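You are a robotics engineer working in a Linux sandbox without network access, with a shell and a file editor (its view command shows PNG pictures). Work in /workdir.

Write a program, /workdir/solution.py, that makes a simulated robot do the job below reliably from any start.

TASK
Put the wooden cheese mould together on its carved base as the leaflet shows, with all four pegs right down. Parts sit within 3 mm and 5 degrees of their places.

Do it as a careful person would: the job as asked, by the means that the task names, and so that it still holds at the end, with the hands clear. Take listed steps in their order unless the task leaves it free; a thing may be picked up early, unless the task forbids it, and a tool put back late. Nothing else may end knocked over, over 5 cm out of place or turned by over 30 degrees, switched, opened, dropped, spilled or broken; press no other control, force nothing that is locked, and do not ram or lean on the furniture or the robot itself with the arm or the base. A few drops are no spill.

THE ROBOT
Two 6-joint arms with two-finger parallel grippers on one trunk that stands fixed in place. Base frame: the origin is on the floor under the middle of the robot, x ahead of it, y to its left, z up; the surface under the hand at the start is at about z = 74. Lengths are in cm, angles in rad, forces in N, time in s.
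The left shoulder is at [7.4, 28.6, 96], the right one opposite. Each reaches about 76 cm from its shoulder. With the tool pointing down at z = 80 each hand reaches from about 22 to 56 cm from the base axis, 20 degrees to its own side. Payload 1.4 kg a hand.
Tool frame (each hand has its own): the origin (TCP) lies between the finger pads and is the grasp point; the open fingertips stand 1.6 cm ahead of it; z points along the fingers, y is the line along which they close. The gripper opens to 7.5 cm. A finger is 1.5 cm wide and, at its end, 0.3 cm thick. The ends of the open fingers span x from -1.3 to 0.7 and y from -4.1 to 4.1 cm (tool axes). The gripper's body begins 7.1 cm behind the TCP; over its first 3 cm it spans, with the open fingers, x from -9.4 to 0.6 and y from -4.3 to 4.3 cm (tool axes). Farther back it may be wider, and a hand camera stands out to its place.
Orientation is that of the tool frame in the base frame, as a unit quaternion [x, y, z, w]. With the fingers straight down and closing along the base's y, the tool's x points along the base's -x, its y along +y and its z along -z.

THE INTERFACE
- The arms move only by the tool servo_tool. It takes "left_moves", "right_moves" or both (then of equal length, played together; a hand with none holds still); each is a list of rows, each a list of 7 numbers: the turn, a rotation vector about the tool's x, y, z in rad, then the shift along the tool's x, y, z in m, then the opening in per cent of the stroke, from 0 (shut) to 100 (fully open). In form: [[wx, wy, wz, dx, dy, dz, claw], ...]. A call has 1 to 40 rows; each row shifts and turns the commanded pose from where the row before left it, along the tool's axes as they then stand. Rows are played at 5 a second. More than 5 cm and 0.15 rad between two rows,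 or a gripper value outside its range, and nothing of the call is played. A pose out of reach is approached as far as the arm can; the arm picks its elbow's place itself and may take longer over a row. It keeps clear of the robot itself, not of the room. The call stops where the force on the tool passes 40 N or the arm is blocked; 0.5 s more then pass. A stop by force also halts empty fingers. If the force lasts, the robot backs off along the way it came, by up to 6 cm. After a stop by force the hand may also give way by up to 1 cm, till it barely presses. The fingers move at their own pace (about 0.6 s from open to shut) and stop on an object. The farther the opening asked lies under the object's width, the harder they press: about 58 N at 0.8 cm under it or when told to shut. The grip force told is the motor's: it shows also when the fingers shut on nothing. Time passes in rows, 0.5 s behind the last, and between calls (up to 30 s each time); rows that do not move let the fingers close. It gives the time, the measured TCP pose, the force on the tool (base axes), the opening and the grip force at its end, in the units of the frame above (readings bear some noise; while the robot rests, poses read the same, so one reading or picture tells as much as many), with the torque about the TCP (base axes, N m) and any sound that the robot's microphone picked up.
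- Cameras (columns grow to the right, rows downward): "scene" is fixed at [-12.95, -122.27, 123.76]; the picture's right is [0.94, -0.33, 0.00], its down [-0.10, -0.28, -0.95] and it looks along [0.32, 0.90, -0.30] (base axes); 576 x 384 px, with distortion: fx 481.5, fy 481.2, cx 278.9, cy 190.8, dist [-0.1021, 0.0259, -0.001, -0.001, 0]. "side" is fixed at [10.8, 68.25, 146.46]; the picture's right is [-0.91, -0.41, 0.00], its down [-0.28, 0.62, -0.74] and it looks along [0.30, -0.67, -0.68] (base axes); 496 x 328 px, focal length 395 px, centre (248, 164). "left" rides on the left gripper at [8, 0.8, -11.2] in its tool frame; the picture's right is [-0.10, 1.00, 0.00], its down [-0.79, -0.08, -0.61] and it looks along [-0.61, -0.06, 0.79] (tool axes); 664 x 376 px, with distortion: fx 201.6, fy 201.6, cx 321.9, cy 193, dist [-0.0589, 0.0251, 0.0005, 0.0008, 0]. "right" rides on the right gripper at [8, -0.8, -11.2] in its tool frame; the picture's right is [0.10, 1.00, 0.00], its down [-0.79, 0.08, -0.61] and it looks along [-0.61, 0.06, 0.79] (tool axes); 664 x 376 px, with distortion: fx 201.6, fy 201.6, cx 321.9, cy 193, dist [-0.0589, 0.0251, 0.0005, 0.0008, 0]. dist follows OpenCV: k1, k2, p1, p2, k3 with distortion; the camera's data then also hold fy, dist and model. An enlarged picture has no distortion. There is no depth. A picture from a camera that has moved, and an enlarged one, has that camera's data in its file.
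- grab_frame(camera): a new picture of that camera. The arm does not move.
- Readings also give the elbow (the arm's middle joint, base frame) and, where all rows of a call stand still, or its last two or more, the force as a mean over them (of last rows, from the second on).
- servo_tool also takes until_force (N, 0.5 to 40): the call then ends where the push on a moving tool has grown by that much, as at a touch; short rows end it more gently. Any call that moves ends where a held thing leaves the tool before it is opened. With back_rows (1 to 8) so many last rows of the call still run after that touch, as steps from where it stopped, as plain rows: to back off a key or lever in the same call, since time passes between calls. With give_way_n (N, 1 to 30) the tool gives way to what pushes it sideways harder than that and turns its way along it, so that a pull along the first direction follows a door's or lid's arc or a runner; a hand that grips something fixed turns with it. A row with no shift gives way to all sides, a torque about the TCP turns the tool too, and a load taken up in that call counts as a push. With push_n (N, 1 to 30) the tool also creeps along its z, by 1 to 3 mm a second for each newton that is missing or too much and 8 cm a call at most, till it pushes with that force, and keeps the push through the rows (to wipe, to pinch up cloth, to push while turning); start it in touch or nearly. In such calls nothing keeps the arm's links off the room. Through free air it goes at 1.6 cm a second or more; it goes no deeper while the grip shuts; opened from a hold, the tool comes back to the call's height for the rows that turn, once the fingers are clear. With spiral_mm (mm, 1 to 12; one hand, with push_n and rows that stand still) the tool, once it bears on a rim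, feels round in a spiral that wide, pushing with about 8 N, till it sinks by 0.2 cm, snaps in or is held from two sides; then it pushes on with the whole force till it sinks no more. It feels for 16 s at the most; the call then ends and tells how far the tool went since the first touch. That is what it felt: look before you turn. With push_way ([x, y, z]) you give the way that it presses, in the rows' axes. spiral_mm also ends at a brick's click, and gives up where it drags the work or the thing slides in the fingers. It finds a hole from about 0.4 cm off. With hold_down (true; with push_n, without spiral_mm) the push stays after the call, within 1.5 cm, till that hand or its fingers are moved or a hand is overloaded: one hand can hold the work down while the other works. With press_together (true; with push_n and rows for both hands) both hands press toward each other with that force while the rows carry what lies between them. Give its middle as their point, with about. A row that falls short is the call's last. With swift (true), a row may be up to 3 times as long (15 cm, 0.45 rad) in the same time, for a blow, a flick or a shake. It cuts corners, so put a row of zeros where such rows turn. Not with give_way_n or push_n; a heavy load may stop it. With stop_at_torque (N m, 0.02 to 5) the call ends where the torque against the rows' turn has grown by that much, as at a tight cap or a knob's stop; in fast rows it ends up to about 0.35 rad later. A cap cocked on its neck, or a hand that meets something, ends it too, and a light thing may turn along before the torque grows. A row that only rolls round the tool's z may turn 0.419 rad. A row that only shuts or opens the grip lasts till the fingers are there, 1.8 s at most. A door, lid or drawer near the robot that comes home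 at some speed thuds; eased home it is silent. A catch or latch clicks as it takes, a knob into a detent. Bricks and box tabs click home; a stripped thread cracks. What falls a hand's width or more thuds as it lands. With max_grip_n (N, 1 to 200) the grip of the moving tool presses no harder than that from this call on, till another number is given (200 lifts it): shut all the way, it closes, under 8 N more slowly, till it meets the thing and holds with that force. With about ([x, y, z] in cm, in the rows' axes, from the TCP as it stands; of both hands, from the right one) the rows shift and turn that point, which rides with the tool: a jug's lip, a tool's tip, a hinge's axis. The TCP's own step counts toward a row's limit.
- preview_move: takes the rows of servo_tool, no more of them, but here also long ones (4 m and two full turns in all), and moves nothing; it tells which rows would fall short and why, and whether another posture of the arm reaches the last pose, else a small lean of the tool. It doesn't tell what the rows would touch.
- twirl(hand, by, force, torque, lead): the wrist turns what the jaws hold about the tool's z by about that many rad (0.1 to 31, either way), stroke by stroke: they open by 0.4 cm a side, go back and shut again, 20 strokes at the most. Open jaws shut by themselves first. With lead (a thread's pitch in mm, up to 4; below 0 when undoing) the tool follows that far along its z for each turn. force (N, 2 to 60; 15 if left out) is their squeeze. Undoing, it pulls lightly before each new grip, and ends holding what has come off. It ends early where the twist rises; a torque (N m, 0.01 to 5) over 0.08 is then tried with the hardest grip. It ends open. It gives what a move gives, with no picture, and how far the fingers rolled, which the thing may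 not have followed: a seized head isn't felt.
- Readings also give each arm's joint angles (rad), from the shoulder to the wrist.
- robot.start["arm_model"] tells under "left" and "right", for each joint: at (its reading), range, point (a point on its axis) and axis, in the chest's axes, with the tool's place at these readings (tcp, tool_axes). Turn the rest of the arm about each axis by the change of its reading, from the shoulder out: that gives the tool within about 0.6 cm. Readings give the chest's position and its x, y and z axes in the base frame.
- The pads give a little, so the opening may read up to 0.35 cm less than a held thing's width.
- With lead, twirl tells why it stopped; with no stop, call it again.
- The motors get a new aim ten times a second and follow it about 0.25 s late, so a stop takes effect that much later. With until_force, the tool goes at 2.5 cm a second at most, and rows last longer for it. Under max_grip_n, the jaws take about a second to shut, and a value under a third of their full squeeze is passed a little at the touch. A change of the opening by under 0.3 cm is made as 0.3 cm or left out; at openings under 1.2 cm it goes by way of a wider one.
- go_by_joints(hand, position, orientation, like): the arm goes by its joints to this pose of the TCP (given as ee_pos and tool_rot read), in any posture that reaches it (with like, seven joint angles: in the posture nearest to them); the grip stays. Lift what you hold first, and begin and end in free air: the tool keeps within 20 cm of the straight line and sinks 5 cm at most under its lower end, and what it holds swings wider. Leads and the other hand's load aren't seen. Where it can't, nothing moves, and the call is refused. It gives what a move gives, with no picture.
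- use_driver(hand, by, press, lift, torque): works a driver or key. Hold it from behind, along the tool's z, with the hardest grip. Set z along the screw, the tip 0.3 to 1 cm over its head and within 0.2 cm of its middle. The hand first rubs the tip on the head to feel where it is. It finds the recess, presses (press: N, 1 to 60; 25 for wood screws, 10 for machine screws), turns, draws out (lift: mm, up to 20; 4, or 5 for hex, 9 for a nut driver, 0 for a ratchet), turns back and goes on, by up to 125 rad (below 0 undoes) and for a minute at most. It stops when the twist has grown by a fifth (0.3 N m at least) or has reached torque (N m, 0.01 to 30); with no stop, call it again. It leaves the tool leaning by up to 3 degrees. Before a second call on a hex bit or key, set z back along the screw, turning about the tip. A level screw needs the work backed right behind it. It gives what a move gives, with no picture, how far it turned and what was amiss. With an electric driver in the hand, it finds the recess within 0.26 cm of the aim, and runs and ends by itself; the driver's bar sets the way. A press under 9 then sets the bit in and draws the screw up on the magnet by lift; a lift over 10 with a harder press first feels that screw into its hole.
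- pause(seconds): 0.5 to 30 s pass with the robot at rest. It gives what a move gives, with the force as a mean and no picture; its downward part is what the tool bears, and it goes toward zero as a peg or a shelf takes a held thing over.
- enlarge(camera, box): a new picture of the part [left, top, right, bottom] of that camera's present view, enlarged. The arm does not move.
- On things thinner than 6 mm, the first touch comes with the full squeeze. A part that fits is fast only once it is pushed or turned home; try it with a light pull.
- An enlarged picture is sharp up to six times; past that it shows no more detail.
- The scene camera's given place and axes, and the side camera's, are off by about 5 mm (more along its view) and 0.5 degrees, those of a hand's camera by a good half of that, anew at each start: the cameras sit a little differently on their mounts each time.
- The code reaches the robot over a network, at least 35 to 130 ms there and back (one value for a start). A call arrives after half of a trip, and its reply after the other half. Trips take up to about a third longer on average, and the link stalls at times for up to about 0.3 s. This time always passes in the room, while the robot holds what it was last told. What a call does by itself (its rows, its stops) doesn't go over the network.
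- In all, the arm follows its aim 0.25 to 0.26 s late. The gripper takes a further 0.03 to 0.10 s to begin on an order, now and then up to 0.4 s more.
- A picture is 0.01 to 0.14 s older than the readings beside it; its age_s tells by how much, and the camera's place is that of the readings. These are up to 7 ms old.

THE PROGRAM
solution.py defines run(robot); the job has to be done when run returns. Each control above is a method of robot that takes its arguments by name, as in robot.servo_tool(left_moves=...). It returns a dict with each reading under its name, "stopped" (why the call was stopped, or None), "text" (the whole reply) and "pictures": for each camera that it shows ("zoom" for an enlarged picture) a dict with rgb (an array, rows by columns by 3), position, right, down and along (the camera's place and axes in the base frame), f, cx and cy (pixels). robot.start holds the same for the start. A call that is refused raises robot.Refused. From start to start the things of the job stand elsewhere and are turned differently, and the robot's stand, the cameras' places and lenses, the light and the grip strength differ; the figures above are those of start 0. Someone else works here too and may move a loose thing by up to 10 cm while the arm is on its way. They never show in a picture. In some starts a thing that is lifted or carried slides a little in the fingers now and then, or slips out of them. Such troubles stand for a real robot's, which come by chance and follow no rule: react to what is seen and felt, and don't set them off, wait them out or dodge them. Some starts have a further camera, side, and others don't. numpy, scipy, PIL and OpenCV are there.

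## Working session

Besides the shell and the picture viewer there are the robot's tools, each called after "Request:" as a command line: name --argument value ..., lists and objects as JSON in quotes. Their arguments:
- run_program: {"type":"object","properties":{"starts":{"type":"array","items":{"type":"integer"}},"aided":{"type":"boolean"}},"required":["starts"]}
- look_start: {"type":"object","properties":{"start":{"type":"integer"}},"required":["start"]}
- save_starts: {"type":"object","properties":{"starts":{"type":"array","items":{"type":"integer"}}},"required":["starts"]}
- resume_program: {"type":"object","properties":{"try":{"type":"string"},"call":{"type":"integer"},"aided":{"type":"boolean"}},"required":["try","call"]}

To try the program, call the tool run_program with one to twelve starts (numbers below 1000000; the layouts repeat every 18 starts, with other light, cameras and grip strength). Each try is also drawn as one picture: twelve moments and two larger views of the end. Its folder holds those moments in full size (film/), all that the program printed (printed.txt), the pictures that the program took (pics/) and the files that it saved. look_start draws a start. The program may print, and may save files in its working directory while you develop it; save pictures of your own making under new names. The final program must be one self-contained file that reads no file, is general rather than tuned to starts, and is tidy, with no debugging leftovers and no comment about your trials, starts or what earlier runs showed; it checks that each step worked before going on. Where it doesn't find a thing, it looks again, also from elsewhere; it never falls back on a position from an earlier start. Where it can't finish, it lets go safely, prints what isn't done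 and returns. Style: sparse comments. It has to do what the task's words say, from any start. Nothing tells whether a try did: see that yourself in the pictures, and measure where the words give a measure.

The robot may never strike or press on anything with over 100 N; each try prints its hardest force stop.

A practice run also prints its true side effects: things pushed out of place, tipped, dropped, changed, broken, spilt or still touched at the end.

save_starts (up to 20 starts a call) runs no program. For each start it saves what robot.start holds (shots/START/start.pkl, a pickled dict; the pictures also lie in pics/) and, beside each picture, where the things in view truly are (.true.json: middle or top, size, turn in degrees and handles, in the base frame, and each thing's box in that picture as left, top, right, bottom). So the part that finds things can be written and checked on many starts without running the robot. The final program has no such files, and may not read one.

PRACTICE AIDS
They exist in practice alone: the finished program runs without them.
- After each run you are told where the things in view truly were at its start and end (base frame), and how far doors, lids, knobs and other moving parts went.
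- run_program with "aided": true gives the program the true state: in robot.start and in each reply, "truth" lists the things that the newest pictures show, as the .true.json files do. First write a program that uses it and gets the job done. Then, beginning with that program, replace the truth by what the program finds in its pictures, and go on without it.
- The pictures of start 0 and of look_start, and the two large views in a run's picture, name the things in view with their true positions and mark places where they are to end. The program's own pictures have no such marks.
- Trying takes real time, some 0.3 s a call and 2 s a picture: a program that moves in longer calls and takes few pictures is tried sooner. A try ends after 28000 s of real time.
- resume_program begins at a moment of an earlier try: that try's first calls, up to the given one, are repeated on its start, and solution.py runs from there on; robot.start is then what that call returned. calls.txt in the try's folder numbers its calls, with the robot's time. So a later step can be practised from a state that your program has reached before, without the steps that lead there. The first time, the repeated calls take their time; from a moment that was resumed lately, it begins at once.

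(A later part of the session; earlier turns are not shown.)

```bash
cd /workdir && cat dev.py exp/common.py exp/e8.py lay.py mont2.py; python3 lay.py
```

```text
import pickle,sys,json,glob
exec(open('/workdir/src/a_base.py').read())
exec(open('/workdir/exp/common.py').read())
from scipy.optimize import least_squares
from scipy.ndimage import map_coordinates
def proj(p,Xc): return np.c_[Xc[:,0]/Xc[:,2]*p['f']+p['cx'],Xc[:,1]/Xc[:,2]*p['f']+p['cy']]
def pnp(p,X,uv):
    K=np.array([[p['f'],0,p['cx']],[0,p['f'],p['cy']],[0,0,1]])
    ok,r,t=cv2.solvePnP(np.array(X,float),np.array(uv,float),K,None,flags=cv2.SOLVEPNP_SQPNP)
    r,t=cv2.solvePnPRefineLM(np.array(X,float),np.array(uv,float),K,None,r,t)
    return pose(rotm(r),t.ravel())
def rect(p,T,o,ax,ay,ru,rv,s=50):
    u=np.arange(ru[0],ru[1],1/s);v=np.arange(rv[1],rv[0],-1/s)
    U,V=np.meshgrid(u,v)
    X=np.array(o)+U.reshape(-1,1)*np.array(ax)+V.reshape(-1,1)*np.array(ay)
    uv=proj(p,apply(T,X)).astype(np.float32)
    im=cv2.remap(np.ascontiguousarray(p['rgb']),uv[:,0].reshape(U.shape),uv[:,1].reshape(U.shape),cv2.INTER_CUBIC)
    for a in range(int(np.ceil(ru[0])),int(ru[1])+1):
        x=int(round((a-ru[0])*s));cv2.line(im,(x,0),(x,12),(0,0,255),1);cv2.putText(im,str(a),(x+2,24),0,.4,(0,0,255))
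    for a in range(int(np.ceil(rv[0])),int(rv[1])+1):
        y=int(round((rv[1]-a)*s));cv2.line(im,(0,y),(12,y),(0,0,255),1);cv2.putText(im,str(a),(14,y+4),0,.4,(0,0,255))
    return im
def save(f,im): cv2.imwrite(f,np.ascontiguousarray(im[...,::-1]))
def start(s): return pickle.load(open(f'/workdir/shots/{s}/start.pkl','rb'))
def ray(p,uv):
    K=np.array([[p['f'],0,p['cx']],[0,p.get('fy',p['f']),p['cy']],[0,0,1]])
    n=cv2.undistortPoints(np.array([[uv]],float),K,np.array(p.get('dist',[0]*5),float))[0,0]
    C=campose(p);d=C[:3,:3]@np.r_[n,1];return C[:3,3],d/np.linalg.norm(d)
def tri(rays):
    A=sum(np.eye(3)-np.outer(d,d) for o,d in rays);b=sum((np.eye(3)-np.outer(d,d))@o for o,d in rays)
    return np.linalg.solve(A,b)
def truth(s):
    th={}
    for f in glob.glob(f'/workdir/shots/{s}/pics/*.true.json'):
        for t in json.load(open(f))['things']: th[(t['name'],tuple(t['centre']))]=t
    return [t for k,t in sorted(th.items())]
for _f in ('b_shapes','c_fit'): exec(open(f'/workdir/src/{_f}.py').read())
def draw(view,C,items,scale=1):
    im=cv2.resize(view.rgb,None,fx=scale,fy=scale,interpolation=cv2.INTER_CUBIC)
    poses=[it.T if it.rides else inv(C)@it.T for it in items]
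    X,own,uv,n,kind,step,dark,w=outline(view,items,poses)
    if len(X)<1: return im
    off,suit=edge_candidates(view,uv,n,kind,step,dark,4)
    good=(suit*(np.abs(off)<1.6)).max(1)>0.15
    for p,g in zip(uv,good): cv2.circle(im,tuple(np.round(((p+.5)*scale-.5)*8).astype(int)),8,(0,255,0) if g else (255,0,255),-1,cv2.LINE_AA,3)
    return im
def tile(ims,cols):
    ims=list(ims)
    while len(ims)%cols: ims.append(np.zeros_like(ims[0]))
    return np.vstack([np.hstack(ims[i:i+cols]) for i in range(0,len(ims),cols)])
def tpose(t):
    y=t['yaw']+(90 if t['name']=='slotted wall' else 0)
    return flat(t['centre'][0],t['centre'][1],t['foot_top_z'][0],y*DEG)
SH={'carved mould base':BASE,'tenon wall':TENON,'slotted wall':SLOTTED,'mould peg':PEG,'peg block':BLOCK}
import pickle,time
np.set_printoptions(precision=2,suppress=True,linewidth=170)
def read(r,h):
    return pose(Rot.from_quat(r[h+'_tool_rot']).as_matrix(),r[h+'_ee_pos'])
def rows_between(A,B,claw,step=4.0,ang=0.13):
    w=rotv(inv(A)@B); d=B[:3,3]-A[:3,3]
    n=max(1,int(np.ceil(max(np.linalg.norm(d)/step,np.linalg.norm(w)/ang))))
    rows=[];P=A
    for i in range(1,n+1):
        Q=pose(A[:3,:3]@rotm(w*i/n),A[:3,3]+d*i/n)
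        D=inv(P)@Q
        rows.append([*map(float,rotv(D)),*map(float,D[:3,3]/100),claw]);P=Q
    return rows
def tool(x,y,z,yaw=0,tilt=0):
    return flat(x,y,z,yaw*DEG)@DOWN@turn(y=-tilt*DEG)
def diff(A,B):
    return np.r_[B[:3,3]-A[:3,3],rotv(B[:3,:3]@A[:3,:3].T)/DEG]
def campose(p):
    R=np.array([p['right'],p['down'],p['along']]).T
    u,_,vt=np.linalg.svd(R)
    return pose(u@vt,p['position'])
def boxof(p0,C,pts,m=0.1):
    X=apply(inv(C),pts)
    K=np.array([[p0['f'],0,p0['cx']],[0,p0.get('fy',p0['f']),p0['cy']],[0,0,1]])
    uv=cv2.projectPoints(X,np.zeros(3),np.zeros(3),K,np.array(p0.get('dist',[0]*5),float))[0][:,0]
    lo,hi=uv.min(0),uv.max(0);d=(hi-lo)*m
    H,W=p0['rgb'].shape[:2]
    lo=np.maximum(lo-d,0);hi=np.minimum(hi+d,[W,H])
    return [int(lo[0]),int(lo[1]),int(hi[0]),int(hi[1])]
def corners(t):
    T=flat(*t['centre'],t['yaw']*DEG)
    return apply(T,np.array([[i,j,k] for i in(-.5,.5) for j in(-.5,.5) for k in(-.5,.5)])*t['size'])
class Hand:
    def __init__(s,robot,h):
        s.robot=robot;s.h=h;s.r=robot.start;s.cmd=read(s.r,h);s.claw=100
        s.p0=robot.start['pictures'][h];s.X=inv(s.cmd)@campose(s.p0);s.log=[]
    def go(s,T,claw=None,extra=2,step=4.0,**k):
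        if claw is not None: s.claw=claw
        rows=rows_between(s.cmd,T,s.claw,step)+[[0,0,0,0,0,0,s.claw]]*extra
        s.r=s.robot.servo_tool(**{s.h+'_moves':rows},**k);s.cmd=T
        if s.r['stopped']:
            print('STOP',s.r['stopped'])
            s.cmd=s.T()
        return s.r
    def T(s): return read(s.r,s.h)
    def zoom(s,pts,tag=None,m=0.1):
        r=s.robot.enlarge(camera=s.h,box=boxof(s.p0,s.T()@s.X,pts,m))
        s.log.append(dict(tag=tag,pic=r['pictures']['zoom'],T=s.T(),cmd=s.cmd,q=s.r[s.h+'_joint angles'],h=s.h,gap=s.r[s.h+'_finger_gap']))
        return r['pictures']['zoom']
def note(kind,*a):
    if kind=='settle': print('   miss',a[1][:3],a[1][3:]/DEG)
    if kind=='nudge': print('      dq',a[1]/DEG,'got',a[2]/DEG)
def run(robot):
    L=Arm(robot,'left');R=Arm(robot,'right')
    L.follow(L.stretch(L.T,tool(25,40,97,0),4,True))
    T0=tool(44,-8,88,40,10);R.follow(R.stretch(R.T,T0,4,True))
    rng=np.random.default_rng(0)
    for k in range(12):
        T=shift(*rng.normal(0,2,3))@T0@turn(*rng.normal(0,.03,3))
        R.slide(T);t=time.time()
        ok=R.settle(T,(0,0,5),(.04,.04,.15,.015,.015,.015),12)
        print(k,ok,R.stick/FRICTION)
import json,glob,pickle,numpy as np
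from PIL import Image
for s in range(18):
    th={}
    for f in glob.glob(f'shots/{s}/pics/*.true.json'):
        for t in json.load(open(f))['things']:
            th[(t['name'],tuple(t['centre']))]=t
    st=pickle.load(open(f'shots/{s}/start.pkl','rb'))
    print('---',s,st['left_ee_pos'],st['right_ee_pos'],st['chest position'],list(st['pictures']),st['pictures']['scene']['position'], st['pictures']['left']['f'], st['pictures']['left']['rgb'].shape)
    for k,t in sorted(th.items()):
        if t['name']=='mould peg': continue
        print('  ',t['name'],t['centre'],t['size'],t['yaw'],t['tilt'],t['foot_top_z'])
    print('   pegs',[t['centre'] for k,t in sorted(th.items()) if t['name']=='mould peg'],[t['size'] for k,t in sorted(th.items()) if t['name']=='mould peg'][:1])
import sys,glob
from PIL import Image,ImageDraw
def mont(files,out,cols=3,w=560):
    ims=[Image.open(f).convert('RGB') for f in files]
    h=int(w*ims[0].size[1]/ims[0].size[0])
    M=Image.new('RGB',(w*cols,h*((len(ims)+cols-1)//cols)))
    for i,(im,f) in enumerate(zip(ims,files)):
        im=im.resize((w,h));ImageDraw.Draw(im).text((3,3),f.split('/')[-1],fill='yellow')
        M.paste(im,((i%cols)*w,(i//cols)*h))
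    M.save(out)
if __name__=='__main__':
    mont(sys.argv[4:],sys.argv[1],int(sys.argv[2]),int(sys.argv[3]))
--- 0 [26.33, 6.2, 95.89] [33.85, -20.24, 95.7] [-0.02, -0.01, 96.01] ['scene', 'right', 'left', 'side'] [ -12.95 -122.27  123.76] 201.6 (376, 664, 3)
   carved mould base [41.7, -7.4, 75.0] [23.0, 18.0, 2.0] 173.0 0 [74.0, 76.0]
   leaflet [67.3, -5.7, 87.3] [42.0, 19.3, 26.5] -92.0 0 [74.0, 100.5]
   peg block [22.0, -6.7, 75.6] [16.0, 3.6, 3.2] -89.0 0 [74.0, 77.2]
   slotted wall [33.1, -26.1, 77.0] [1.6, 17.2, 6.0] -121.0 0 [74.0, 80.0]
   slotted wall [44.5, 29.7, 77.0] [1.6, 17.2, 6.0] 178.0 0 [74.0, 80.0]
   tenon wall [23.1, 23.0, 77.0] [18.0, 1.6, 6.0] -56.0 0 [74.0, 80.0]
   tenon wall [30.8, -44.8, 77.0] [18.0, 1.6, 6.0] -21.0 0 [74.0, 80.0]
   pegs [[21.9, -0.7, 78.0], [22.0, -4.7, 78.0], [22.1, -12.7, 78.0], [22.1, -8.7, 78.0]] [[1.7, 1.7, 7.0]]
--- 1 [32.08, 23.28, 99.12] [28.94, -41.46, 99.18] [0.02, 0.01, 95.99] ['scene', 'right', 'left', 'side'] [ 24.78  85.84 121.72] 201.6 (376, 664, 3)
   carved mould base [55.3, 11.1, 75.0] [23.0, 18.0, 2.0] -59.0 0 [74.0, 76.0]
   peg block [35.5, 5.8, 75.6] [16.0, 3.6, 3.2] -69.0 0 [74.0, 77.2]
   slotted wall [42.6, -11.5, 77.0] [1.6, 17.2, 6.0] 75.0 0 [74.0, 80.0]
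   slotted wall [54.9, 43.2, 77.0] [1.6, 17.2, 6.0] -102.0 0 [74.0, 80.0]
   tenon wall [35.4, 30.2, 77.0] [18.0, 1.6, 6.0] -74.0 0 [74.0, 80.0]
   tenon wall [37.2, -33.4, 77.0] [18.0, 1.6, 6.0] 85.0 0 [74.0, 80.0]
   pegs [[33.3, 11.3, 78.0], [34.7, 7.6, 78.0], [36.2, 3.9, 78.0], [37.6, 0.2, 78.0]] [[1.7, 1.7, 7.0]]
--- 2 [32.55, 22.31, 98.71] [31.5, -10.18, 95.79] [-0.0, 0.01, 96.01] ['scene', 'right', 'left', 'side'] [ 12.07 -74.36 115.04] 201.6 (376, 664, 3)
   carved mould base [57.3, 6.7, 75.0] [23.0, 18.0, 2.0] 6.0 0 [74.0, 76.0]
   peg block [36.7, 13.1, 75.6] [16.0, 3.6, 3.2] -88.0 0 [74.0, 77.2]
   slotted wall [51.0, -22.2, 77.0] [1.6, 17.2, 6.0] 100.0 0 [74.0, 80.0]
   slotted wall [61.6, 24.2, 77.0] [1.6, 17.2, 6.0] 67.0 0 [74.0, 80.0]
   tenon wall [37.6, -24.1, 77.0] [18.0, 1.6, 6.0] 103.0 0 [74.0, 80.0]
   tenon wall [47.2, 29.8, 77.0] [18.0, 1.6, 6.0] 80.0 0 [74.0, 80.0]
   pegs [[36.5, 19.1, 78.0], [36.7, 15.1, 78.0], [36.8, 11.1, 78.0], [36.9, 7.1, 78.0]] [[1.7, 1.7, 7.0]]
--- 3 [31.53, 11.54, 95.69] [36.34, -21.98, 95.68] [-0.0, -0.01, 95.99] ['scene', 'right', 'left', 'side'] [  4.85 -80.13 126.79] 201.6 (376, 664, 3)
   carved mould base [44.2, -3.0, 75.0] [23.0, 18.0, 2.0] 127.0 0 [74.0, 76.0]
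   leaflet [72.4, -15.8, 87.3] [42.0, 19.3, 26.5] -93.0 0 [74.0, 100.5]
   peg block [22.6, -9.6, 75.6] [16.0, 3.6, 3.2] -92.0 0 [74.0, 77.2]
   slotted wall [26.9, 25.9, 77.0] [1.6, 17.2, 6.0] 29.0 0 [74.0, 80.0]
   slotted wall [42.1, -29.3, 77.0] [1.6, 17.2, 6.0] 70.0 0 [74.0, 80.0]
   tenon wall [19.0, 22.0, 77.0] [18.0, 1.6, 6.0] -92.0 0 [74.0, 80.0]
   tenon wall [24.4, -29.3, 77.0] [18.0, 1.6, 6.0] -89.0 0 [74.0, 80.0]
   pegs [[22.5, -15.6, 78.0], [22.6, -11.6, 78.0], [22.7, -7.6, 78.0], [22.8, -3.6, 78.0]] [[1.7, 1.7, 7.0]]
--- 4 [30.22, 14.6, 95.58] [30.31, -13.55, 95.69] [-0.02, -0.0, 96.01] ['scene', 'right', 'left', 'side'] [ 16.81  70.96 110.74] 201.6 (376, 664, 3)
   carved mould base [58.2, 0.9, 75.0] [23.0, 18.0, 2.0] -105.0 0 [74.0, 76.0]
   peg block [39.4, -5.3, 75.6] [16.0, 3.6, 3.2] -110.0 0 [74.0, 77.2]
   slotted wall [51.7, -27.2, 77.0] [1.6, 17.2, 6.0] -167.0 0 [74.0, 80.0]
   slotted wall [61.8, 24.4, 77.0] [1.6, 17.2, 6.0] 132.0 0 [74.0, 80.0]
   tenon wall [43.9, 23.8, 77.0] [18.0, 1.6, 6.0] 172.0 0 [74.0, 80.0]
   tenon wall [44.6, -36.7, 77.0] [18.0, 1.6, 6.0] 102.0 0 [74.0, 80.0]
   pegs [[37.4, -10.9, 78.0], [38.7, -7.2, 78.0], [40.0, -3.4, 78.0], [41.4, 0.4, 78.0]] [[1.7, 1.7, 7.0]]
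--- 5 [27.18, 0.04, 96.04] [33.27, -27.15, 100.57] [-0.0, 0.0, 96.0] ['scene', 'right', 'left', 'side'] [  2.56 -85.17 120.37] 201.6 (376, 664, 3)
   carved mould base [51.1, -12.7, 75.0] [23.0, 18.0, 2.0] 90.0 0 [74.0, 76.0]
   peg block [27.8, -16.0, 75.6] [16.0, 3.6, 3.2] -74.0 0 [74.0, 77.2]
   slotted wall [45.2, 16.9, 77.0] [1.6, 17.2, 6.0] -149.0 0 [74.0, 80.0]
   slotted wall [49.0, -36.4, 77.0] [1.6, 17.2, 6.0] 64.0 0 [74.0, 80.0]
   tenon wall [30.8, 13.5, 77.0] [18.0, 1.6, 6.0] 45.0 0 [74.0, 80.0]
   tenon wall [50.0, -28.6, 77.0] [18.0, 1.6, 6.0] 1.0 0 [74.0, 80.0]
   pegs [[26.2, -10.3, 78.0], [27.2, -14.1, 78.0], [28.3, -18.0, 78.0], [29.4, -21.8, 78.0]] [[1.7, 1.7, 7.0]]
--- 6 [32.4, 8.09, 95.75] [35.06, -18.02, 95.73] [0.0, -0.01, 96.01] ['scene', 'right', 'left', 'side'] [ 14.59 -90.83 122.61] 201.6 (376, 664, 3)
   carved mould base [51.8, 0.1, 75.0] [23.0, 18.0, 2.0] 165.0 0 [74.0, 76.0]
   peg block [30.7, -11.7, 75.6] [16.0, 3.6, 3.2] -84.0 0 [74.0, 77.2]
   slotted wall [46.0, 33.8, 77.0] [1.6, 17.2, 6.0] 90.0 0 [74.0, 80.0]
   slotted wall [52.4, -41.0, 77.0] [1.6, 17.2, 6.0] -135.0 0 [74.0, 80.0]
   tenon wall [43.9, -25.5, 77.0] [18.0, 1.6, 6.0] -145.0 0 [74.0, 80.0]
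   tenon wall [47.5, 23.2, 77.0] [18.0, 1.6, 6.0] -1.0 0 [74.0, 80.0]
   pegs [[30.0, -5.7, 78.0], [30.5, -9.7, 78.0], [30.9, -13.7, 78.0], [31.3, -17.6, 78.0]] [[1.7, 1.7, 7.0]]
--- 7 [33.96, 20.15, 95.68] [31.34, -10.95, 95.76] [-0.01, -0.01, 96.02] ['scene', 'right', 'left', 'side'] [  4.78  82.72 117.11] 201.6 (376, 664, 3)
   carved mould base [46.7, 3.7, 75.0] [23.0, 18.0, 2.0] -170.0 0 [74.0, 76.0]
   peg block [28.3, 3.8, 75.6] [16.0, 3.6, 3.2] -94.0 0 [74.0, 77.2]
   slotted wall [48.6, 30.5, 77.0] [1.6, 17.2, 6.0] 163.0 0 [74.0, 80.0]
   slotted wall [53.0, -20.9, 77.0] [1.6, 17.2, 6.0] -142.0 0 [74.0, 80.0]
   tenon wall [31.6, -22.5, 77.0] [18.0, 1.6, 6.0] -24.0 0 [74.0, 80.0]
   tenon wall [32.6, 25.5, 77.0] [18.0, 1.6, 6.0] -100.0 0 [74.0, 80.0]
   pegs [[27.8, -2.1, 78.0], [28.1, 1.9, 78.0], [28.4, 5.8, 78.0], [28.7, 9.8, 78.0]] [[1.7, 1.7, 7.0]]
--- 8 [29.85, 15.11, 102.42] [31.08, -11.41, 95.72] [-0.02, -0.0, 95.99] ['scene', 'right', 'left', 'side'] [  4.21 -73.79 114.43] 201.6 (376, 664, 3)
   carved mould base [37.5, 7.3, 75.0] [23.0, 18.0, 2.0] -174.0 0 [74.0, 76.0]
   leaflet [64.1, 1.9, 87.3] [42.0, 19.3, 26.5] -86.0 0 [74.0, 100.5]
   peg block [20.1, -0.3, 75.6] [16.0, 3.6, 3.2] -78.0 0 [74.0, 77.2]
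   slotted wall [23.0, 28.7, 77.0] [1.6, 17.2, 6.0] -177.0 0 [74.0, 80.0]
   slotted wall [27.0, -24.9, 77.0] [1.6, 17.2, 6.0] 43.0 0 [74.0, 80.0]
   tenon wall [29.8, 34.5, 77.0] [18.0, 1.6, 6.0] 104.0 0 [74.0, 80.0]
   tenon wall [35.1, -12.0, 77.0] [18.0, 1.6, 6.0] -2.0 0 [74.0, 80.0]
   pegs [[18.8, 5.6, 78.0], [19.6, 1.7, 78.0], [20.5, -2.2, 78.0], [21.4, -6.2, 78.0]] [[1.7, 1.7, 7.0]]
--- 9 [23.15, 49.72, 100.61] [27.11, -6.76, 102.11] [0.0, 0.0, 96.0] ['scene', 'right', 'left', 'side'] [  7.94 -64.82 122.76] 201.6 (376, 664, 3)
   carved mould base [56.8, 7.3, 75.0] [23.0, 18.0, 2.0] 16.0 0 [74.0, 76.0]
   peg block [38.0, 12.9, 75.6] [16.0, 3.6, 3.2] -89.0 0 [74.0, 77.2]
   slotted wall [52.7, -17.7, 77.0] [1.6, 17.2, 6.0] 19.0 0 [74.0, 80.0]
   slotted wall [62.1, 35.8, 77.0] [1.6, 17.2, 6.0] 48.0 0 [74.0, 80.0]
   tenon wall [40.4, -18.4, 77.0] [18.0, 1.6, 6.0] 96.0 0 [74.0, 80.0]
   tenon wall [40.5, 35.2, 77.0] [18.0, 1.6, 6.0] -72.0 0 [74.0, 80.0]
   pegs [[37.9, 18.9, 78.0], [38.0, 14.9, 78.0], [38.1, 10.9, 78.0], [38.2, 6.9, 78.0]] [[1.7, 1.7, 7.0]]
--- 10 [34.84, 19.01, 95.72] [30.48, -12.95, 95.7] [-0.0, -0.01, 96.0] ['scene', 'right', 'left', 'side'] [ 18.26  91.53 108.39] 201.6 (376, 664, 3)
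   carved mould base [58.5, -2.3, 75.0] [23.0, 18.0, 2.0] -111.0 0 [74.0, 76.0]
   peg block [35.1, 3.6, 75.6] [16.0, 3.6, 3.2] -86.0 0 [74.0, 77.2]
   slotted wall [49.1, 35.7, 77.0] [1.6, 17.2, 6.0] 162.0 0 [74.0, 80.0]
   slotted wall [59.5, -29.0, 77.0] [1.6, 17.2, 6.0] 29.0 0 [74.0, 80.0]
   tenon wall [41.7, 24.9, 77.0] [18.0, 1.6, 6.0] -100.0 0 [74.0, 80.0]
   tenon wall [42.7, -26.8, 77.0] [18.0, 1.6, 6.0] 47.0 0 [74.0, 80.0]
   pegs [[34.7, 9.6, 78.0], [34.9, 5.6, 78.0], [35.2, 1.6, 78.0], [35.5, -2.4, 78.0]] [[1.7, 1.7, 7.0]]
--- 11 [36.5, 29.93, 95.72] [26.91, -4.01, 95.69] [-0.01, -0.01, 96.0] ['scene', 'right', 'left', 'side'] [ 11.    90.51 127.05] 201.6 (376, 664, 3)
   carved mould base [38.9, 9.6, 75.0] [23.0, 18.0, 2.0] 169.0 0 [74.0, 76.0]
   leaflet [67.1, 23.4, 87.3] [42.0, 19.3, 26.5] -96.0 0 [74.0, 100.5]
   peg block [20.4, 9.6, 75.6] [16.0, 3.6, 3.2] -88.0 0 [74.0, 77.2]
   slotted wall [29.6, -15.9, 77.0] [1.6, 17.2, 6.0] 170.0 0 [74.0, 80.0]
   slotted wall [44.0, 35.3, 77.0] [1.6, 17.2, 6.0] -125.0 0 [74.0, 80.0]
   tenon wall [21.1, -18.8, 77.0] [18.0, 1.6, 6.0] 96.0 0 [74.0, 80.0]
   tenon wall [25.4, 34.3, 77.0] [18.0, 1.6, 6.0] 153.0 0 [74.0, 80.0]
   pegs [[20.1, 15.6, 78.0], [20.3, 11.6, 78.0], [20.5, 7.6, 78.0], [20.6, 3.6, 78.0]] [[1.7, 1.7, 7.0]]
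--- 12 [35.28, 18.01, 95.62] [31.49, -10.4, 95.7] [-0.01, 0.0, 96.02] ['scene', 'right', 'left', 'side'] [ 17.09 -87.48 115.69] 201.6 (376, 664, 3)
   carved mould base [49.8, 0.0, 75.0] [23.0, 18.0, 2.0] -86.0 0 [74.0, 76.0]
   leaflet [72.6, 11.5, 87.3] [42.0, 19.3, 26.5] -89.0 0 [74.0, 100.5]
   peg block [34.2, 2.5, 75.6] [16.0, 3.6, 3.2] -87.0 0 [74.0, 77.2]
   slotted wall [47.7, 26.8, 77.0] [1.6, 17.2, 6.0] 56.0 0 [74.0, 80.0]
   slotted wall [59.1, -19.7, 77.0] [1.6, 17.2, 6.0] 55.0 0 [74.0, 80.0]
   tenon wall [41.7, 16.1, 77.0] [18.0, 1.6, 6.0] -174.0 0 [74.0, 80.0]
   tenon wall [44.3, -35.6, 77.0] [18.0, 1.6, 6.0] -116.0 0 [74.0, 80.0]
   pegs [[33.9, 8.5, 78.0], [34.1, 4.5, 78.0], [34.3, 0.5, 78.0], [34.5, -3.5, 78.0]] [[1.7, 1.7, 7.0]]
--- 13 [33.87, 20.56, 95.61] [25.91, -7.73, 99.77] [0.02, 0.01, 96.01] ['scene', 'right', 'left', 'side'] [ -1.56 -88.91 126.44] 201.6 (376, 664, 3)
   carved mould base [41.8, -1.0, 75.0] [23.0, 18.0, 2.0] -79.0 0 [74.0, 76.0]
   leaflet [69.4, 4.7, 87.3] [42.0, 19.3, 26.5] -97.0 0 [74.0, 100.5]
   peg block [25.1, 7.5, 75.6] [16.0, 3.6, 3.2] -91.0 0 [74.0, 77.2]
   slotted wall [37.9, 21.8, 77.0] [1.6, 17.2, 6.0] 132.0 0 [74.0, 80.0]
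   slotted wall [38.6, -21.1, 77.0] [1.6, 17.2, 6.0] 70.0 0 [74.0, 80.0]
   tenon wall [19.6, 13.8, 77.0] [18.0, 1.6, 6.0] 90.0 0 [74.0, 80.0]
   tenon wall [31.9, -41.8, 77.0] [18.0, 1.6, 6.0] -111.0 0 [74.0, 80.0]
   pegs [[25.0, 1.5, 78.0], [25.1, 5.5, 78.0], [25.1, 9.5, 78.0], [25.2, 13.5, 78.0]] [[1.7, 1.7, 7.0]]
--- 14 [31.08, 11.78, 95.81] [25.73, -8.46, 100.54] [-0.02, 0.01, 96.01] ['scene', 'right', 'left', 'side'] [  9.39 -83.24 122.54] 201.6 (376, 664, 3)
   carved mould base [44.1, -2.2, 75.0] [23.0, 18.0, 2.0] 32.0 0 [74.0, 76.0]
   leaflet [71.3, 0.4, 87.3] [42.0, 19.3, 26.5] -93.0 0 [74.0, 100.5]
   peg block [25.7, 2.4, 75.6] [16.0, 3.6, 3.2] -91.0 0 [74.0, 77.2]
   slotted wall [41.4, -22.8, 77.0] [1.6, 17.2, 6.0] 67.0 0 [74.0, 80.0]
   slotted wall [43.0, 33.0, 77.0] [1.6, 17.2, 6.0] 135.0 0 [74.0, 80.0]
   tenon wall [23.9, 32.3, 77.0] [18.0, 1.6, 6.0] 103.0 0 [74.0, 80.0]
   tenon wall [30.0, -36.8, 77.0] [18.0, 1.6, 6.0] 135.0 0 [74.0, 80.0]
   pegs [[25.6, -3.6, 78.0], [25.7, 0.4, 78.0], [25.7, 4.4, 78.0], [25.8, 8.4, 78.0]] [[1.7, 1.7, 7.0]]
--- 15 [34.31, 19.47, 95.63] [26.57, -5.08, 95.78] [-0.02, -0.02, 96.01] ['scene', 'right', 'left', 'side'] [  2.61  90.99 117.46] 201.6 (376, 664, 3)
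   carved mould base [47.6, 10.9, 75.0] [23.0, 18.0, 2.0] -53.0 0 [74.0, 76.0]
   leaflet [74.2, 12.2, 87.3] [42.0, 19.3, 26.5] -94.0 0 [74.0, 100.5]
   peg block [27.4, 8.6, 75.6] [16.0, 3.6, 3.2] -83.0 0 [74.0, 77.2]
   slotted wall [35.0, -30.1, 77.0] [1.6, 17.2, 6.0] 88.0 0 [74.0, 80.0]
   slotted wall [43.7, 42.5, 77.0] [1.6, 17.2, 6.0] -162.0 0 [74.0, 80.0]
   tenon wall [31.5, 36.2, 77.0] [18.0, 1.6, 6.0] 139.0 0 [74.0, 80.0]
   tenon wall [48.0, -12.7, 77.0] [18.0, 1.6, 6.0] -142.0 0 [74.0, 80.0]
   pegs [[26.7, 14.5, 78.0], [27.2, 10.5, 78.0], [27.7, 6.6, 78.0], [28.2, 2.6, 78.0]] [[1.7, 1.7, 7.0]]
--- 16 [33.0, 21.53, 99.61] [26.71, -6.25, 95.68] [0.0, -0.0, 95.98] ['scene', 'right', 'left', 'side'] [ 11.86  80.86 117.48] 201.6 (376, 664, 3)
   carved mould base [42.4, 6.2, 75.0] [23.0, 18.0, 2.0] -52.0 0 [74.0, 76.0]
   leaflet [69.7, -2.5, 87.3] [42.0, 19.3, 26.5] -90.0 0 [74.0, 100.5]
   peg block [21.5, 11.4, 75.6] [16.0, 3.6, 3.2] -99.0 0 [74.0, 77.2]
   slotted wall [37.4, -23.3, 77.0] [1.6, 17.2, 6.0] 126.0 0 [74.0, 80.0]
   slotted wall [49.8, 26.2, 77.0] [1.6, 17.2, 6.0] 72.0 0 [74.0, 80.0]
   tenon wall [22.4, -9.4, 77.0] [18.0, 1.6, 6.0] 82.0 0 [74.0, 80.0]
   tenon wall [30.3, 30.5, 77.0] [18.0, 1.6, 6.0] -167.0 0 [74.0, 80.0]
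   pegs [[20.6, 5.4, 78.0], [21.2, 9.4, 78.0], [21.8, 13.3, 78.0], [22.4, 17.3, 78.0]] [[1.7, 1.7, 7.0]]
--- 17 [32.1, 8.37, 95.85] [33.08, -25.98, 100.93] [-0.0, 0.01, 95.98] ['scene', 'right', 'left', 'side'] [ 28.48 -97.47 108.72] 201.6 (376, 664, 3)
   carved mould base [48.4, -5.3, 75.0] [23.0, 18.0, 2.0] -79.0 0 [74.0, 76.0]
   leaflet [75.2, 3.6, 87.3] [42.0, 19.3, 26.5] -84.0 0 [74.0, 100.5]
   peg block [29.9, -11.6, 75.6] [16.0, 3.6, 3.2] -74.0 0 [74.0, 77.2]
   slotted wall [43.6, 21.0, 77.0] [1.6, 17.2, 6.0] -90.0 0 [74.0, 80.0]
   slotted wall [53.4, -32.5, 77.0] [1.6, 17.2, 6.0] -168.0 0 [74.0, 80.0]
   tenon wall [27.5, -36.2, 77.0] [18.0, 1.6, 6.0] 96.0 0 [74.0, 80.0]
   tenon wall [33.5, 13.5, 77.0] [18.0, 1.6, 6.0] -16.0 0 [74.0, 80.0]
   pegs [[28.3, -5.8, 78.0], [29.4, -9.6, 78.0], [30.5, -13.5, 78.0], [31.5, -17.3, 78.0]] [[1.7, 1.7, 7.0]]
```

View /workdir/start0/pics/000_scene.png

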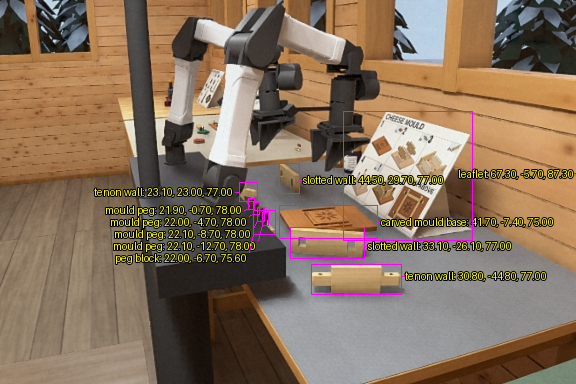

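View /workdir/start0/pics/000_right.png

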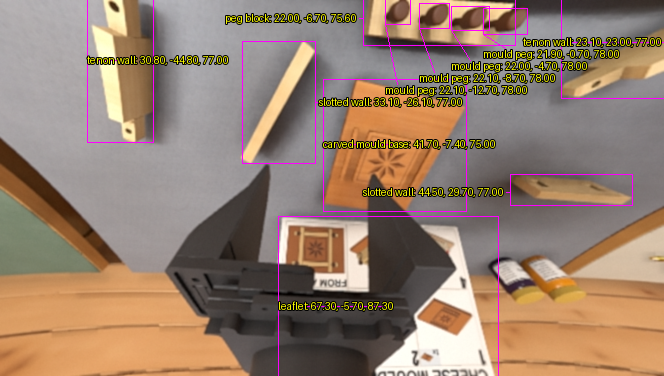

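```bash
cd /workdir && ls v runs runs/008_start0 && cat t3b.py t5.py && cat shots/0/pics/*scene*.true.json | head -80
```

```text
runs:
002_start0
003_start0
004_start0
005_start0
006_start0
007_start2
008_start0
009_start0
010_start0
011_start0
011_start5

runs/008_start0:
calls.txt
film
film.png
log.pkl
pics
printed.txt
solution.py

v:
a.png
b.png
m_left_0.png
m_left_1.png
m_right_0.png
m_right_1.png
m_scene_0.png
m_scene_1.png
from dev import *
import json
L4=pickle.load(open('runs/004_start0/log.pkl','rb'));L7=pickle.load(open('runs/007_start2/log.pkl','rb'))
def near(tr,name,xy): return min((t for t in tr if t['name']==name),key=lambda t:np.hypot(t['centre'][0]-xy[0],t['centre'][1]-xy[1]))
t0,t2=truth(0),truth(2)

Z=[dict(pic={**json.load(open(f'runs/002_start0/pics/00{i}_zoom.json')),'rgb':cv2.imread(f'runs/002_start0/pics/00{i}_zoom.png')[...,::-1]},T=np.eye(4),gap=7.5) for i in (3,5)]
def pegs(g):
    p=peg_shape(g)
    return p
sets={'base':(base_shape,['by','deck','plate_x','plate_y','rail_in','rail_out','rail_x','frame','tip','root','mid','wide'],[(l,t0[0],t0) for l in L4[:8]+Z])}
g=dict(G);ims=[]
for name,(mk,keys,data) in sets.items():
    st=[[View(l['pic']),None,l,t,tr] for l,t,tr in data]
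    for it in range(3):
        obs=[]
        for s in st:
            v,C,l,t,tr=s
            hand=np.linalg.norm(v.C[:3,3]-l['T'][:3,3])<20
            items=[Item(mk(g),tpose(t))]+(gripper_items(inv(l['T'])@v.C,l['gap']) if hand else [])
            C,_=fit(v,v.C if C is None else C,items,[1,1,1,.05,.05,.05],items[0].T,(60,40,24,12,6,4) if C is None else (6,4));s[1]=C
            poses=[i.T if i.rides else inv(C)@i.T for i in items]
            X,own,uv,n,kind,step,dark,w=outline(v,items,poses,3)
            off,suit=edge_candidates(v,uv,n,kind,step,dark,5)
            sc=suit*np.exp(-.5*(off/2.5)**2);b=sc.argmax(1);ok=sc.max(1)>.2
            pt=uv+n*off[np.arange(len(b)),b][:,None]
            obs.append((v,poses[0],X[ok],pt[ok],n[ok],np.where(((kind==EDGE)&~step.any(1))[ok],.5,1)))
            if it==2: print(name,'%.2f'%items[0].share,end=' ');ims.append(draw(v,C,items))
        def disp(sh0,sh,X,eye):
            a=segments(sh0,eye)[0];b=segments(sh,eye)[0]
            V0=np.vstack([sh0.pts,sh0.marks.reshape(-1,3),sh0.lines.reshape(-1,3)]);V=np.vstack([sh.pts,sh.marks.reshape(-1,3),sh.lines.reshape(-1,3)])
            D=(V-V0)[np.linalg.norm(a[:,:,None]-V0,axis=3).argmin(2)]
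            d=a[:,1]-a[:,0];t=np.clip(((X[:,None]-a[:,0])*d).sum(2)/(d*d).sum(1),0,1)
            i=np.linalg.norm(X[:,None]-a[:,0]-t[...,None]*d,axis=2).argmin(1);t=t[np.arange(len(X)),i][:,None]
            return D[i,0]*(1-t)+D[i,1]*t
        Ds=[np.array([disp(mk(g),mk({**g,k:g[k]+.01}),X,inv(T)[:3,3])*100 for k in keys]) for v,T,X,pt,n,w in obs]
        def res(x):
            return np.concatenate([w*((v.project(apply(T@twist(x[len(keys)+6*j:][:6]),X+np.tensordot(x[:len(keys)],Ds[j],1)))-pt)*n).sum(1) for j,(v,T,X,pt,n,w) in enumerate(obs)])
        r=least_squares(res,np.zeros(len(keys)+6*len(obs)),loss='soft_l1',f_scale=.5)
        for k,d in zip(keys,r.x): g[k]+=d
    print('\n',{k:round(float(g[k]),3) for k in keys},np.median(abs(r.fun)))
save('v/a.png',tile([cv2.resize(i,(664,376)) for i in ims[8:]],2))
from dev import *
T=tool(35,-12,85,33,20)@turn(x=.2);print(abs(tool_pose(-1,joints(-1,T)[0])-T).max())
def grasps(tilts,offs,z):
    return np.array([turn(z=e)@shift(o,0,z)@DOWN@turn(y=-t*DEG) for e in(0,np.pi) for o in offs for t in tilts])
def score(B,tmax,arms=(1,-1)):
    tl=np.arange(-tmax,tmax+1,5)
    out=[]
    for s in(-1,1):
        G=grasps(tl,(-2.5,0,2.5),5.3);P=B@shift(0,s*SEAT,DECK)
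        out.append(max(np.minimum(leeway(a,P@G),leeway(a,shift(z=3)@P@G)).max() for a in arms))
    for s in(-1,1):
        G=grasps(tl,(-3,0,3),5.3);P=B@flat(s*5.8,0,DECK,np.pi/2);P2=B@flat(s*10.5,0,DECK,np.pi/2)
        out.append(max(np.min([leeway(a,P@G),leeway(a,P2@G),leeway(a,shift(z=2)@P2@G)],0).max() for a in arms))
    G=np.array([turn(z=e*DEG)@DOWN@turn(y=-t*DEG) for e in range(0,360,15) for t in tl if t>=0])
    for s in(-1,1):
      for u in(-1,1):
        P=B@shift(s*7.2,u*SEAT,8.5)
        out.append(max(np.minimum(leeway(a,P@G),leeway(a,shift(z=4.5)@P@G)).max() for a in arms))
    return np.array(out)
for s in range(18):
    tr=truth(s);B=tpose(tr[0])
    pk=[]
    for t in tr:
        if 'wall' in t['name']:
            a=1 if t['centre'][1]>tr[0]['centre'][1] else -1
            pk.append([leeway(a,tpose(t)@grasps(np.arange(-m,m+1,5),(-2.5,0,2.5),5.3)).max() for m in(0,30)])
    print(s,tr[0]['centre'][:2],tr[0]['yaw'],'t15',score(B,15).round(0),'t30',score(B,30).round(0),'pick',np.array(pk).round(0).T.tolist())
{"time_s": 0.0, "things": [{"name": "carved mould base", "centre": [41.7, -7.4, 75.0], "size": [23.0, 18.0, 2.0], "yaw": 173.0, "tilt": 0, "foot_top_z": [74.0, 76.0], "box": [279, 205, 377, 238]}, {"name": "tenon wall", "centre": [23.1, 23.0, 77.0], "size": [18.0, 1.6, 6.0], "yaw": -56.0, "tilt": 0, "foot_top_z": [74.0, 80.0], "box": [239, 182, 257, 201]}, {"name": "slotted wall", "centre": [44.5, 29.7, 77.0], "size": [1.6, 17.2, 6.0], "yaw": 178.0, "tilt": 0, "foot_top_z": [74.0, 80.0], "box": [279, 163, 299, 193]}, {"name": "tenon wall", "centre": [30.8, -44.8, 77.0], "size": [18.0, 1.6, 6.0], "yaw": -21.0, "tilt": 0, "foot_top_z": [74.0, 80.0], "box": [311, 264, 401, 294]}, {"name": "slotted wall", "centre": [33.1, -26.1, 77.0], "size": [1.6,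 17.2, 6.0], "yaw": -121.0, "tilt": 0, "foot_top_z": [74.0, 80.0], "box": [290, 227, 364, 258]}, {"name": "mould peg", "centre": [21.9, -0.7, 78.0], "size": [1.7, 1.7, 7.0], "yaw": -89.0, "tilt": 0, "foot_top_z": [74.5, 81.5], "box": [248, 198, 254, 209]}, {"name": "mould peg", "centre": [22.0, -4.7, 78.0], "size": [1.7, 1.7, 7.0], "yaw": -89.0, "tilt": 0, "foot_top_z": [74.5, 81.5], "box": [253, 202, 259, 214]}, {"name": "mould peg", "centre": [22.1, -8.7, 78.0], "size": [1.7, 1.7, 7.0], "yaw": -89.0, "tilt": 0, "foot_top_z": [74.5, 81.5], "box": [257, 207, 264, 221]}, {"name": "mould peg", "centre": [22.1, -12.7, 78.0], "size": [1.7, 1.7, 7.0], "yaw": -89.0, "tilt": 0, "foot_top_z": [74.5, 81.5], "box": [262, 212, 268, 225]}, {"name": "peg block", "centre": [22.0, -6.7, 75.6], "size": [16.0, 3.6, 3.2], "yaw": -89.0, "tilt": 0, "foot_top_z": [74.0, 77.2], "box": [253, 210, 275, 234]}, {"name": "leaflet", "centre": [67.3, -5.7, 87.3], "size": [42.0, 19.3, 26.5], "yaw": -92.0, "tilt": 0, "foot_top_z": [74.0, 100.5], "box": [343, 111, 472, 240]}]}
```

```bash
cd /workdir && ls runs/002_start0/pics runs/003_start0/pics runs/004_start0/pics; cat runs/011_start0/calls.txt | head -20; cat exp/e6.py
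```

```text
runs/002_start0/pics:
000_left.json
000_left.png
000_right.json
000_right.png
000_scene.json
000_scene.png
000_side.json
000_side.png
001_zoom.json
001_zoom.png
002_zoom.json
002_zoom.png
003_zoom.json
003_zoom.png
004_zoom.json
004_zoom.png
005_zoom.json
005_zoom.png
006_zoom.json
006_zoom.png

runs/003_start0/pics:
000_left.json
000_left.png
000_right.json
000_right.png
000_scene.json
000_scene.png
000_side.json
000_side.png
084_right.json
084_right.png

runs/004_start0/pics:
000_left.json
000_left.png
000_right.json
000_right.png
000_scene.json
000_scene.png
000_side.json
000_side.png
003_zoom.json
003_zoom.png
006_zoom.json
006_zoom.png
008_zoom.json
008_zoom.png
011_zoom.json
011_zoom.png
013_zoom.json
013_zoom.png
016_zoom.json
016_zoom.png
018_zoom.json
018_zoom.png
021_zoom.json
021_zoom.png
026_zoom.json
026_zoom.png
029_zoom.json
029_zoom.png
033_zoom.json
033_zoom.png
036_zoom.json
036_zoom.png
040_zoom.json
040_zoom.png
043_zoom.json
043_zoom.png
048_zoom.json
048_zoom.png
051_zoom.json
051_zoom.png
055_zoom.json
055_zoom.png
059_zoom.json
059_zoom.png
063_zoom.json
063_zoom.png
066_zoom.json
066_zoom.png
069_zoom.json
069_zoom.png
071_zoom.json
071_zoom.png
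1 4.0 s servo_tool
2 7.0 s servo_tool
3 8.6 s servo_tool
4 10.1 s servo_tool
5 11.5 s servo_tool
6 13.5 s servo_tool
7 14.9 s servo_tool
8 16.3 s servo_tool
9 17.7 s servo_tool
10 20.3 s servo_tool
11 21.7 s servo_tool
12 24.1 s servo_tool
13 25.5 s servo_tool
14 26.9 s servo_tool
15 28.3 s servo_tool
16 29.7 s servo_tool
17 31.3 s servo_tool
18 32.8 s servo_tool
19 34.8 s servo_tool
20 36.4 s servo_tool
def run(robot):
    R=Hand(robot,'right');L=Hand(robot,'left')
    L.go(tool(25,35,97,0))
    T0=tool(44,-8,86,40,10);R.go(T0)
    rng=np.random.default_rng(0)
    band=np.array([.65,1.5,-1.3,1.1,.8,.8])*DEG
    def play(Ts):
        rows=[];P=R.cmd
        for Q in Ts:
            D=inv(P)@Q;rows.append([*map(float,rotv(D)),*map(float,D[:3,3]/100),100]);P=Q
        R.r=robot.servo_tool(right_moves=rows);R.cmd=P
        if R.r['stopped']: print(R.r['stopped'])
    def dith(T,amps):
        q=joints(-1,T)[0];play([T]+[tool_pose(-1,q+band*a) for a in amps]+[T])
    alt=lambda a:np.array(a)*(-1)**np.arange(len(a))
    S={'wait':np.zeros(12),'c1':alt(np.ones(12)),'c1.5':alt(np.ones(12)*1.5),'d2':alt(np.linspace(2,.3,12)),'d2long':alt(np.linspace(2,.3,24)),'d3':alt(np.linspace(2.8,.3,20)),
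       'slow':np.repeat(alt(np.linspace(1.5,.3,8)),2)}
    for name,amps in S.items():
        E=[];Q=[];t0=R.r['t']
        for k in range(8):
            T=shift(*rng.normal(0,.5,3))@T0@turn(*rng.normal(0,.02,3))
            dith(T,amps);E.append(diff(T,R.T()));Q.append((joints(-1,R.T())[0]-joints(-1,T)[0])/DEG)
        print(name,'%.1fs'%((R.r['t']-t0)/8),'mean',np.mean(E,0),'sd',np.std(E,0),'q mean',np.mean(Q,0),'sd',np.std(Q,0))
    for g in (1.0,2.0):
      for k in range(3):
        T=shift(*rng.normal(0,.5,3))@T0@turn(*rng.normal(0,.02,3));q=joints(-1,T)[0]
        play([T,T]);print('gain',g)
        for i in range(6):
            e=q-joints(-1,R.T())[0];print('  ',e/DEG,diff(T,R.T())[:3])
            push=np.clip(e*4*g,-abs(band)*.85,abs(band)*.85)
            play([tool_pose(-1,q+push)]*5+[T])
```

```bash
cd /workdir && python3 mont2.py v/a.png 2 664 runs/002_start0/pics/001_zoom.png runs/002_start0/pics/002_zoom.png runs/002_start0/pics/004_zoom.png runs/002_start0/pics/006_zoom.png
```

```text
(no output)
```

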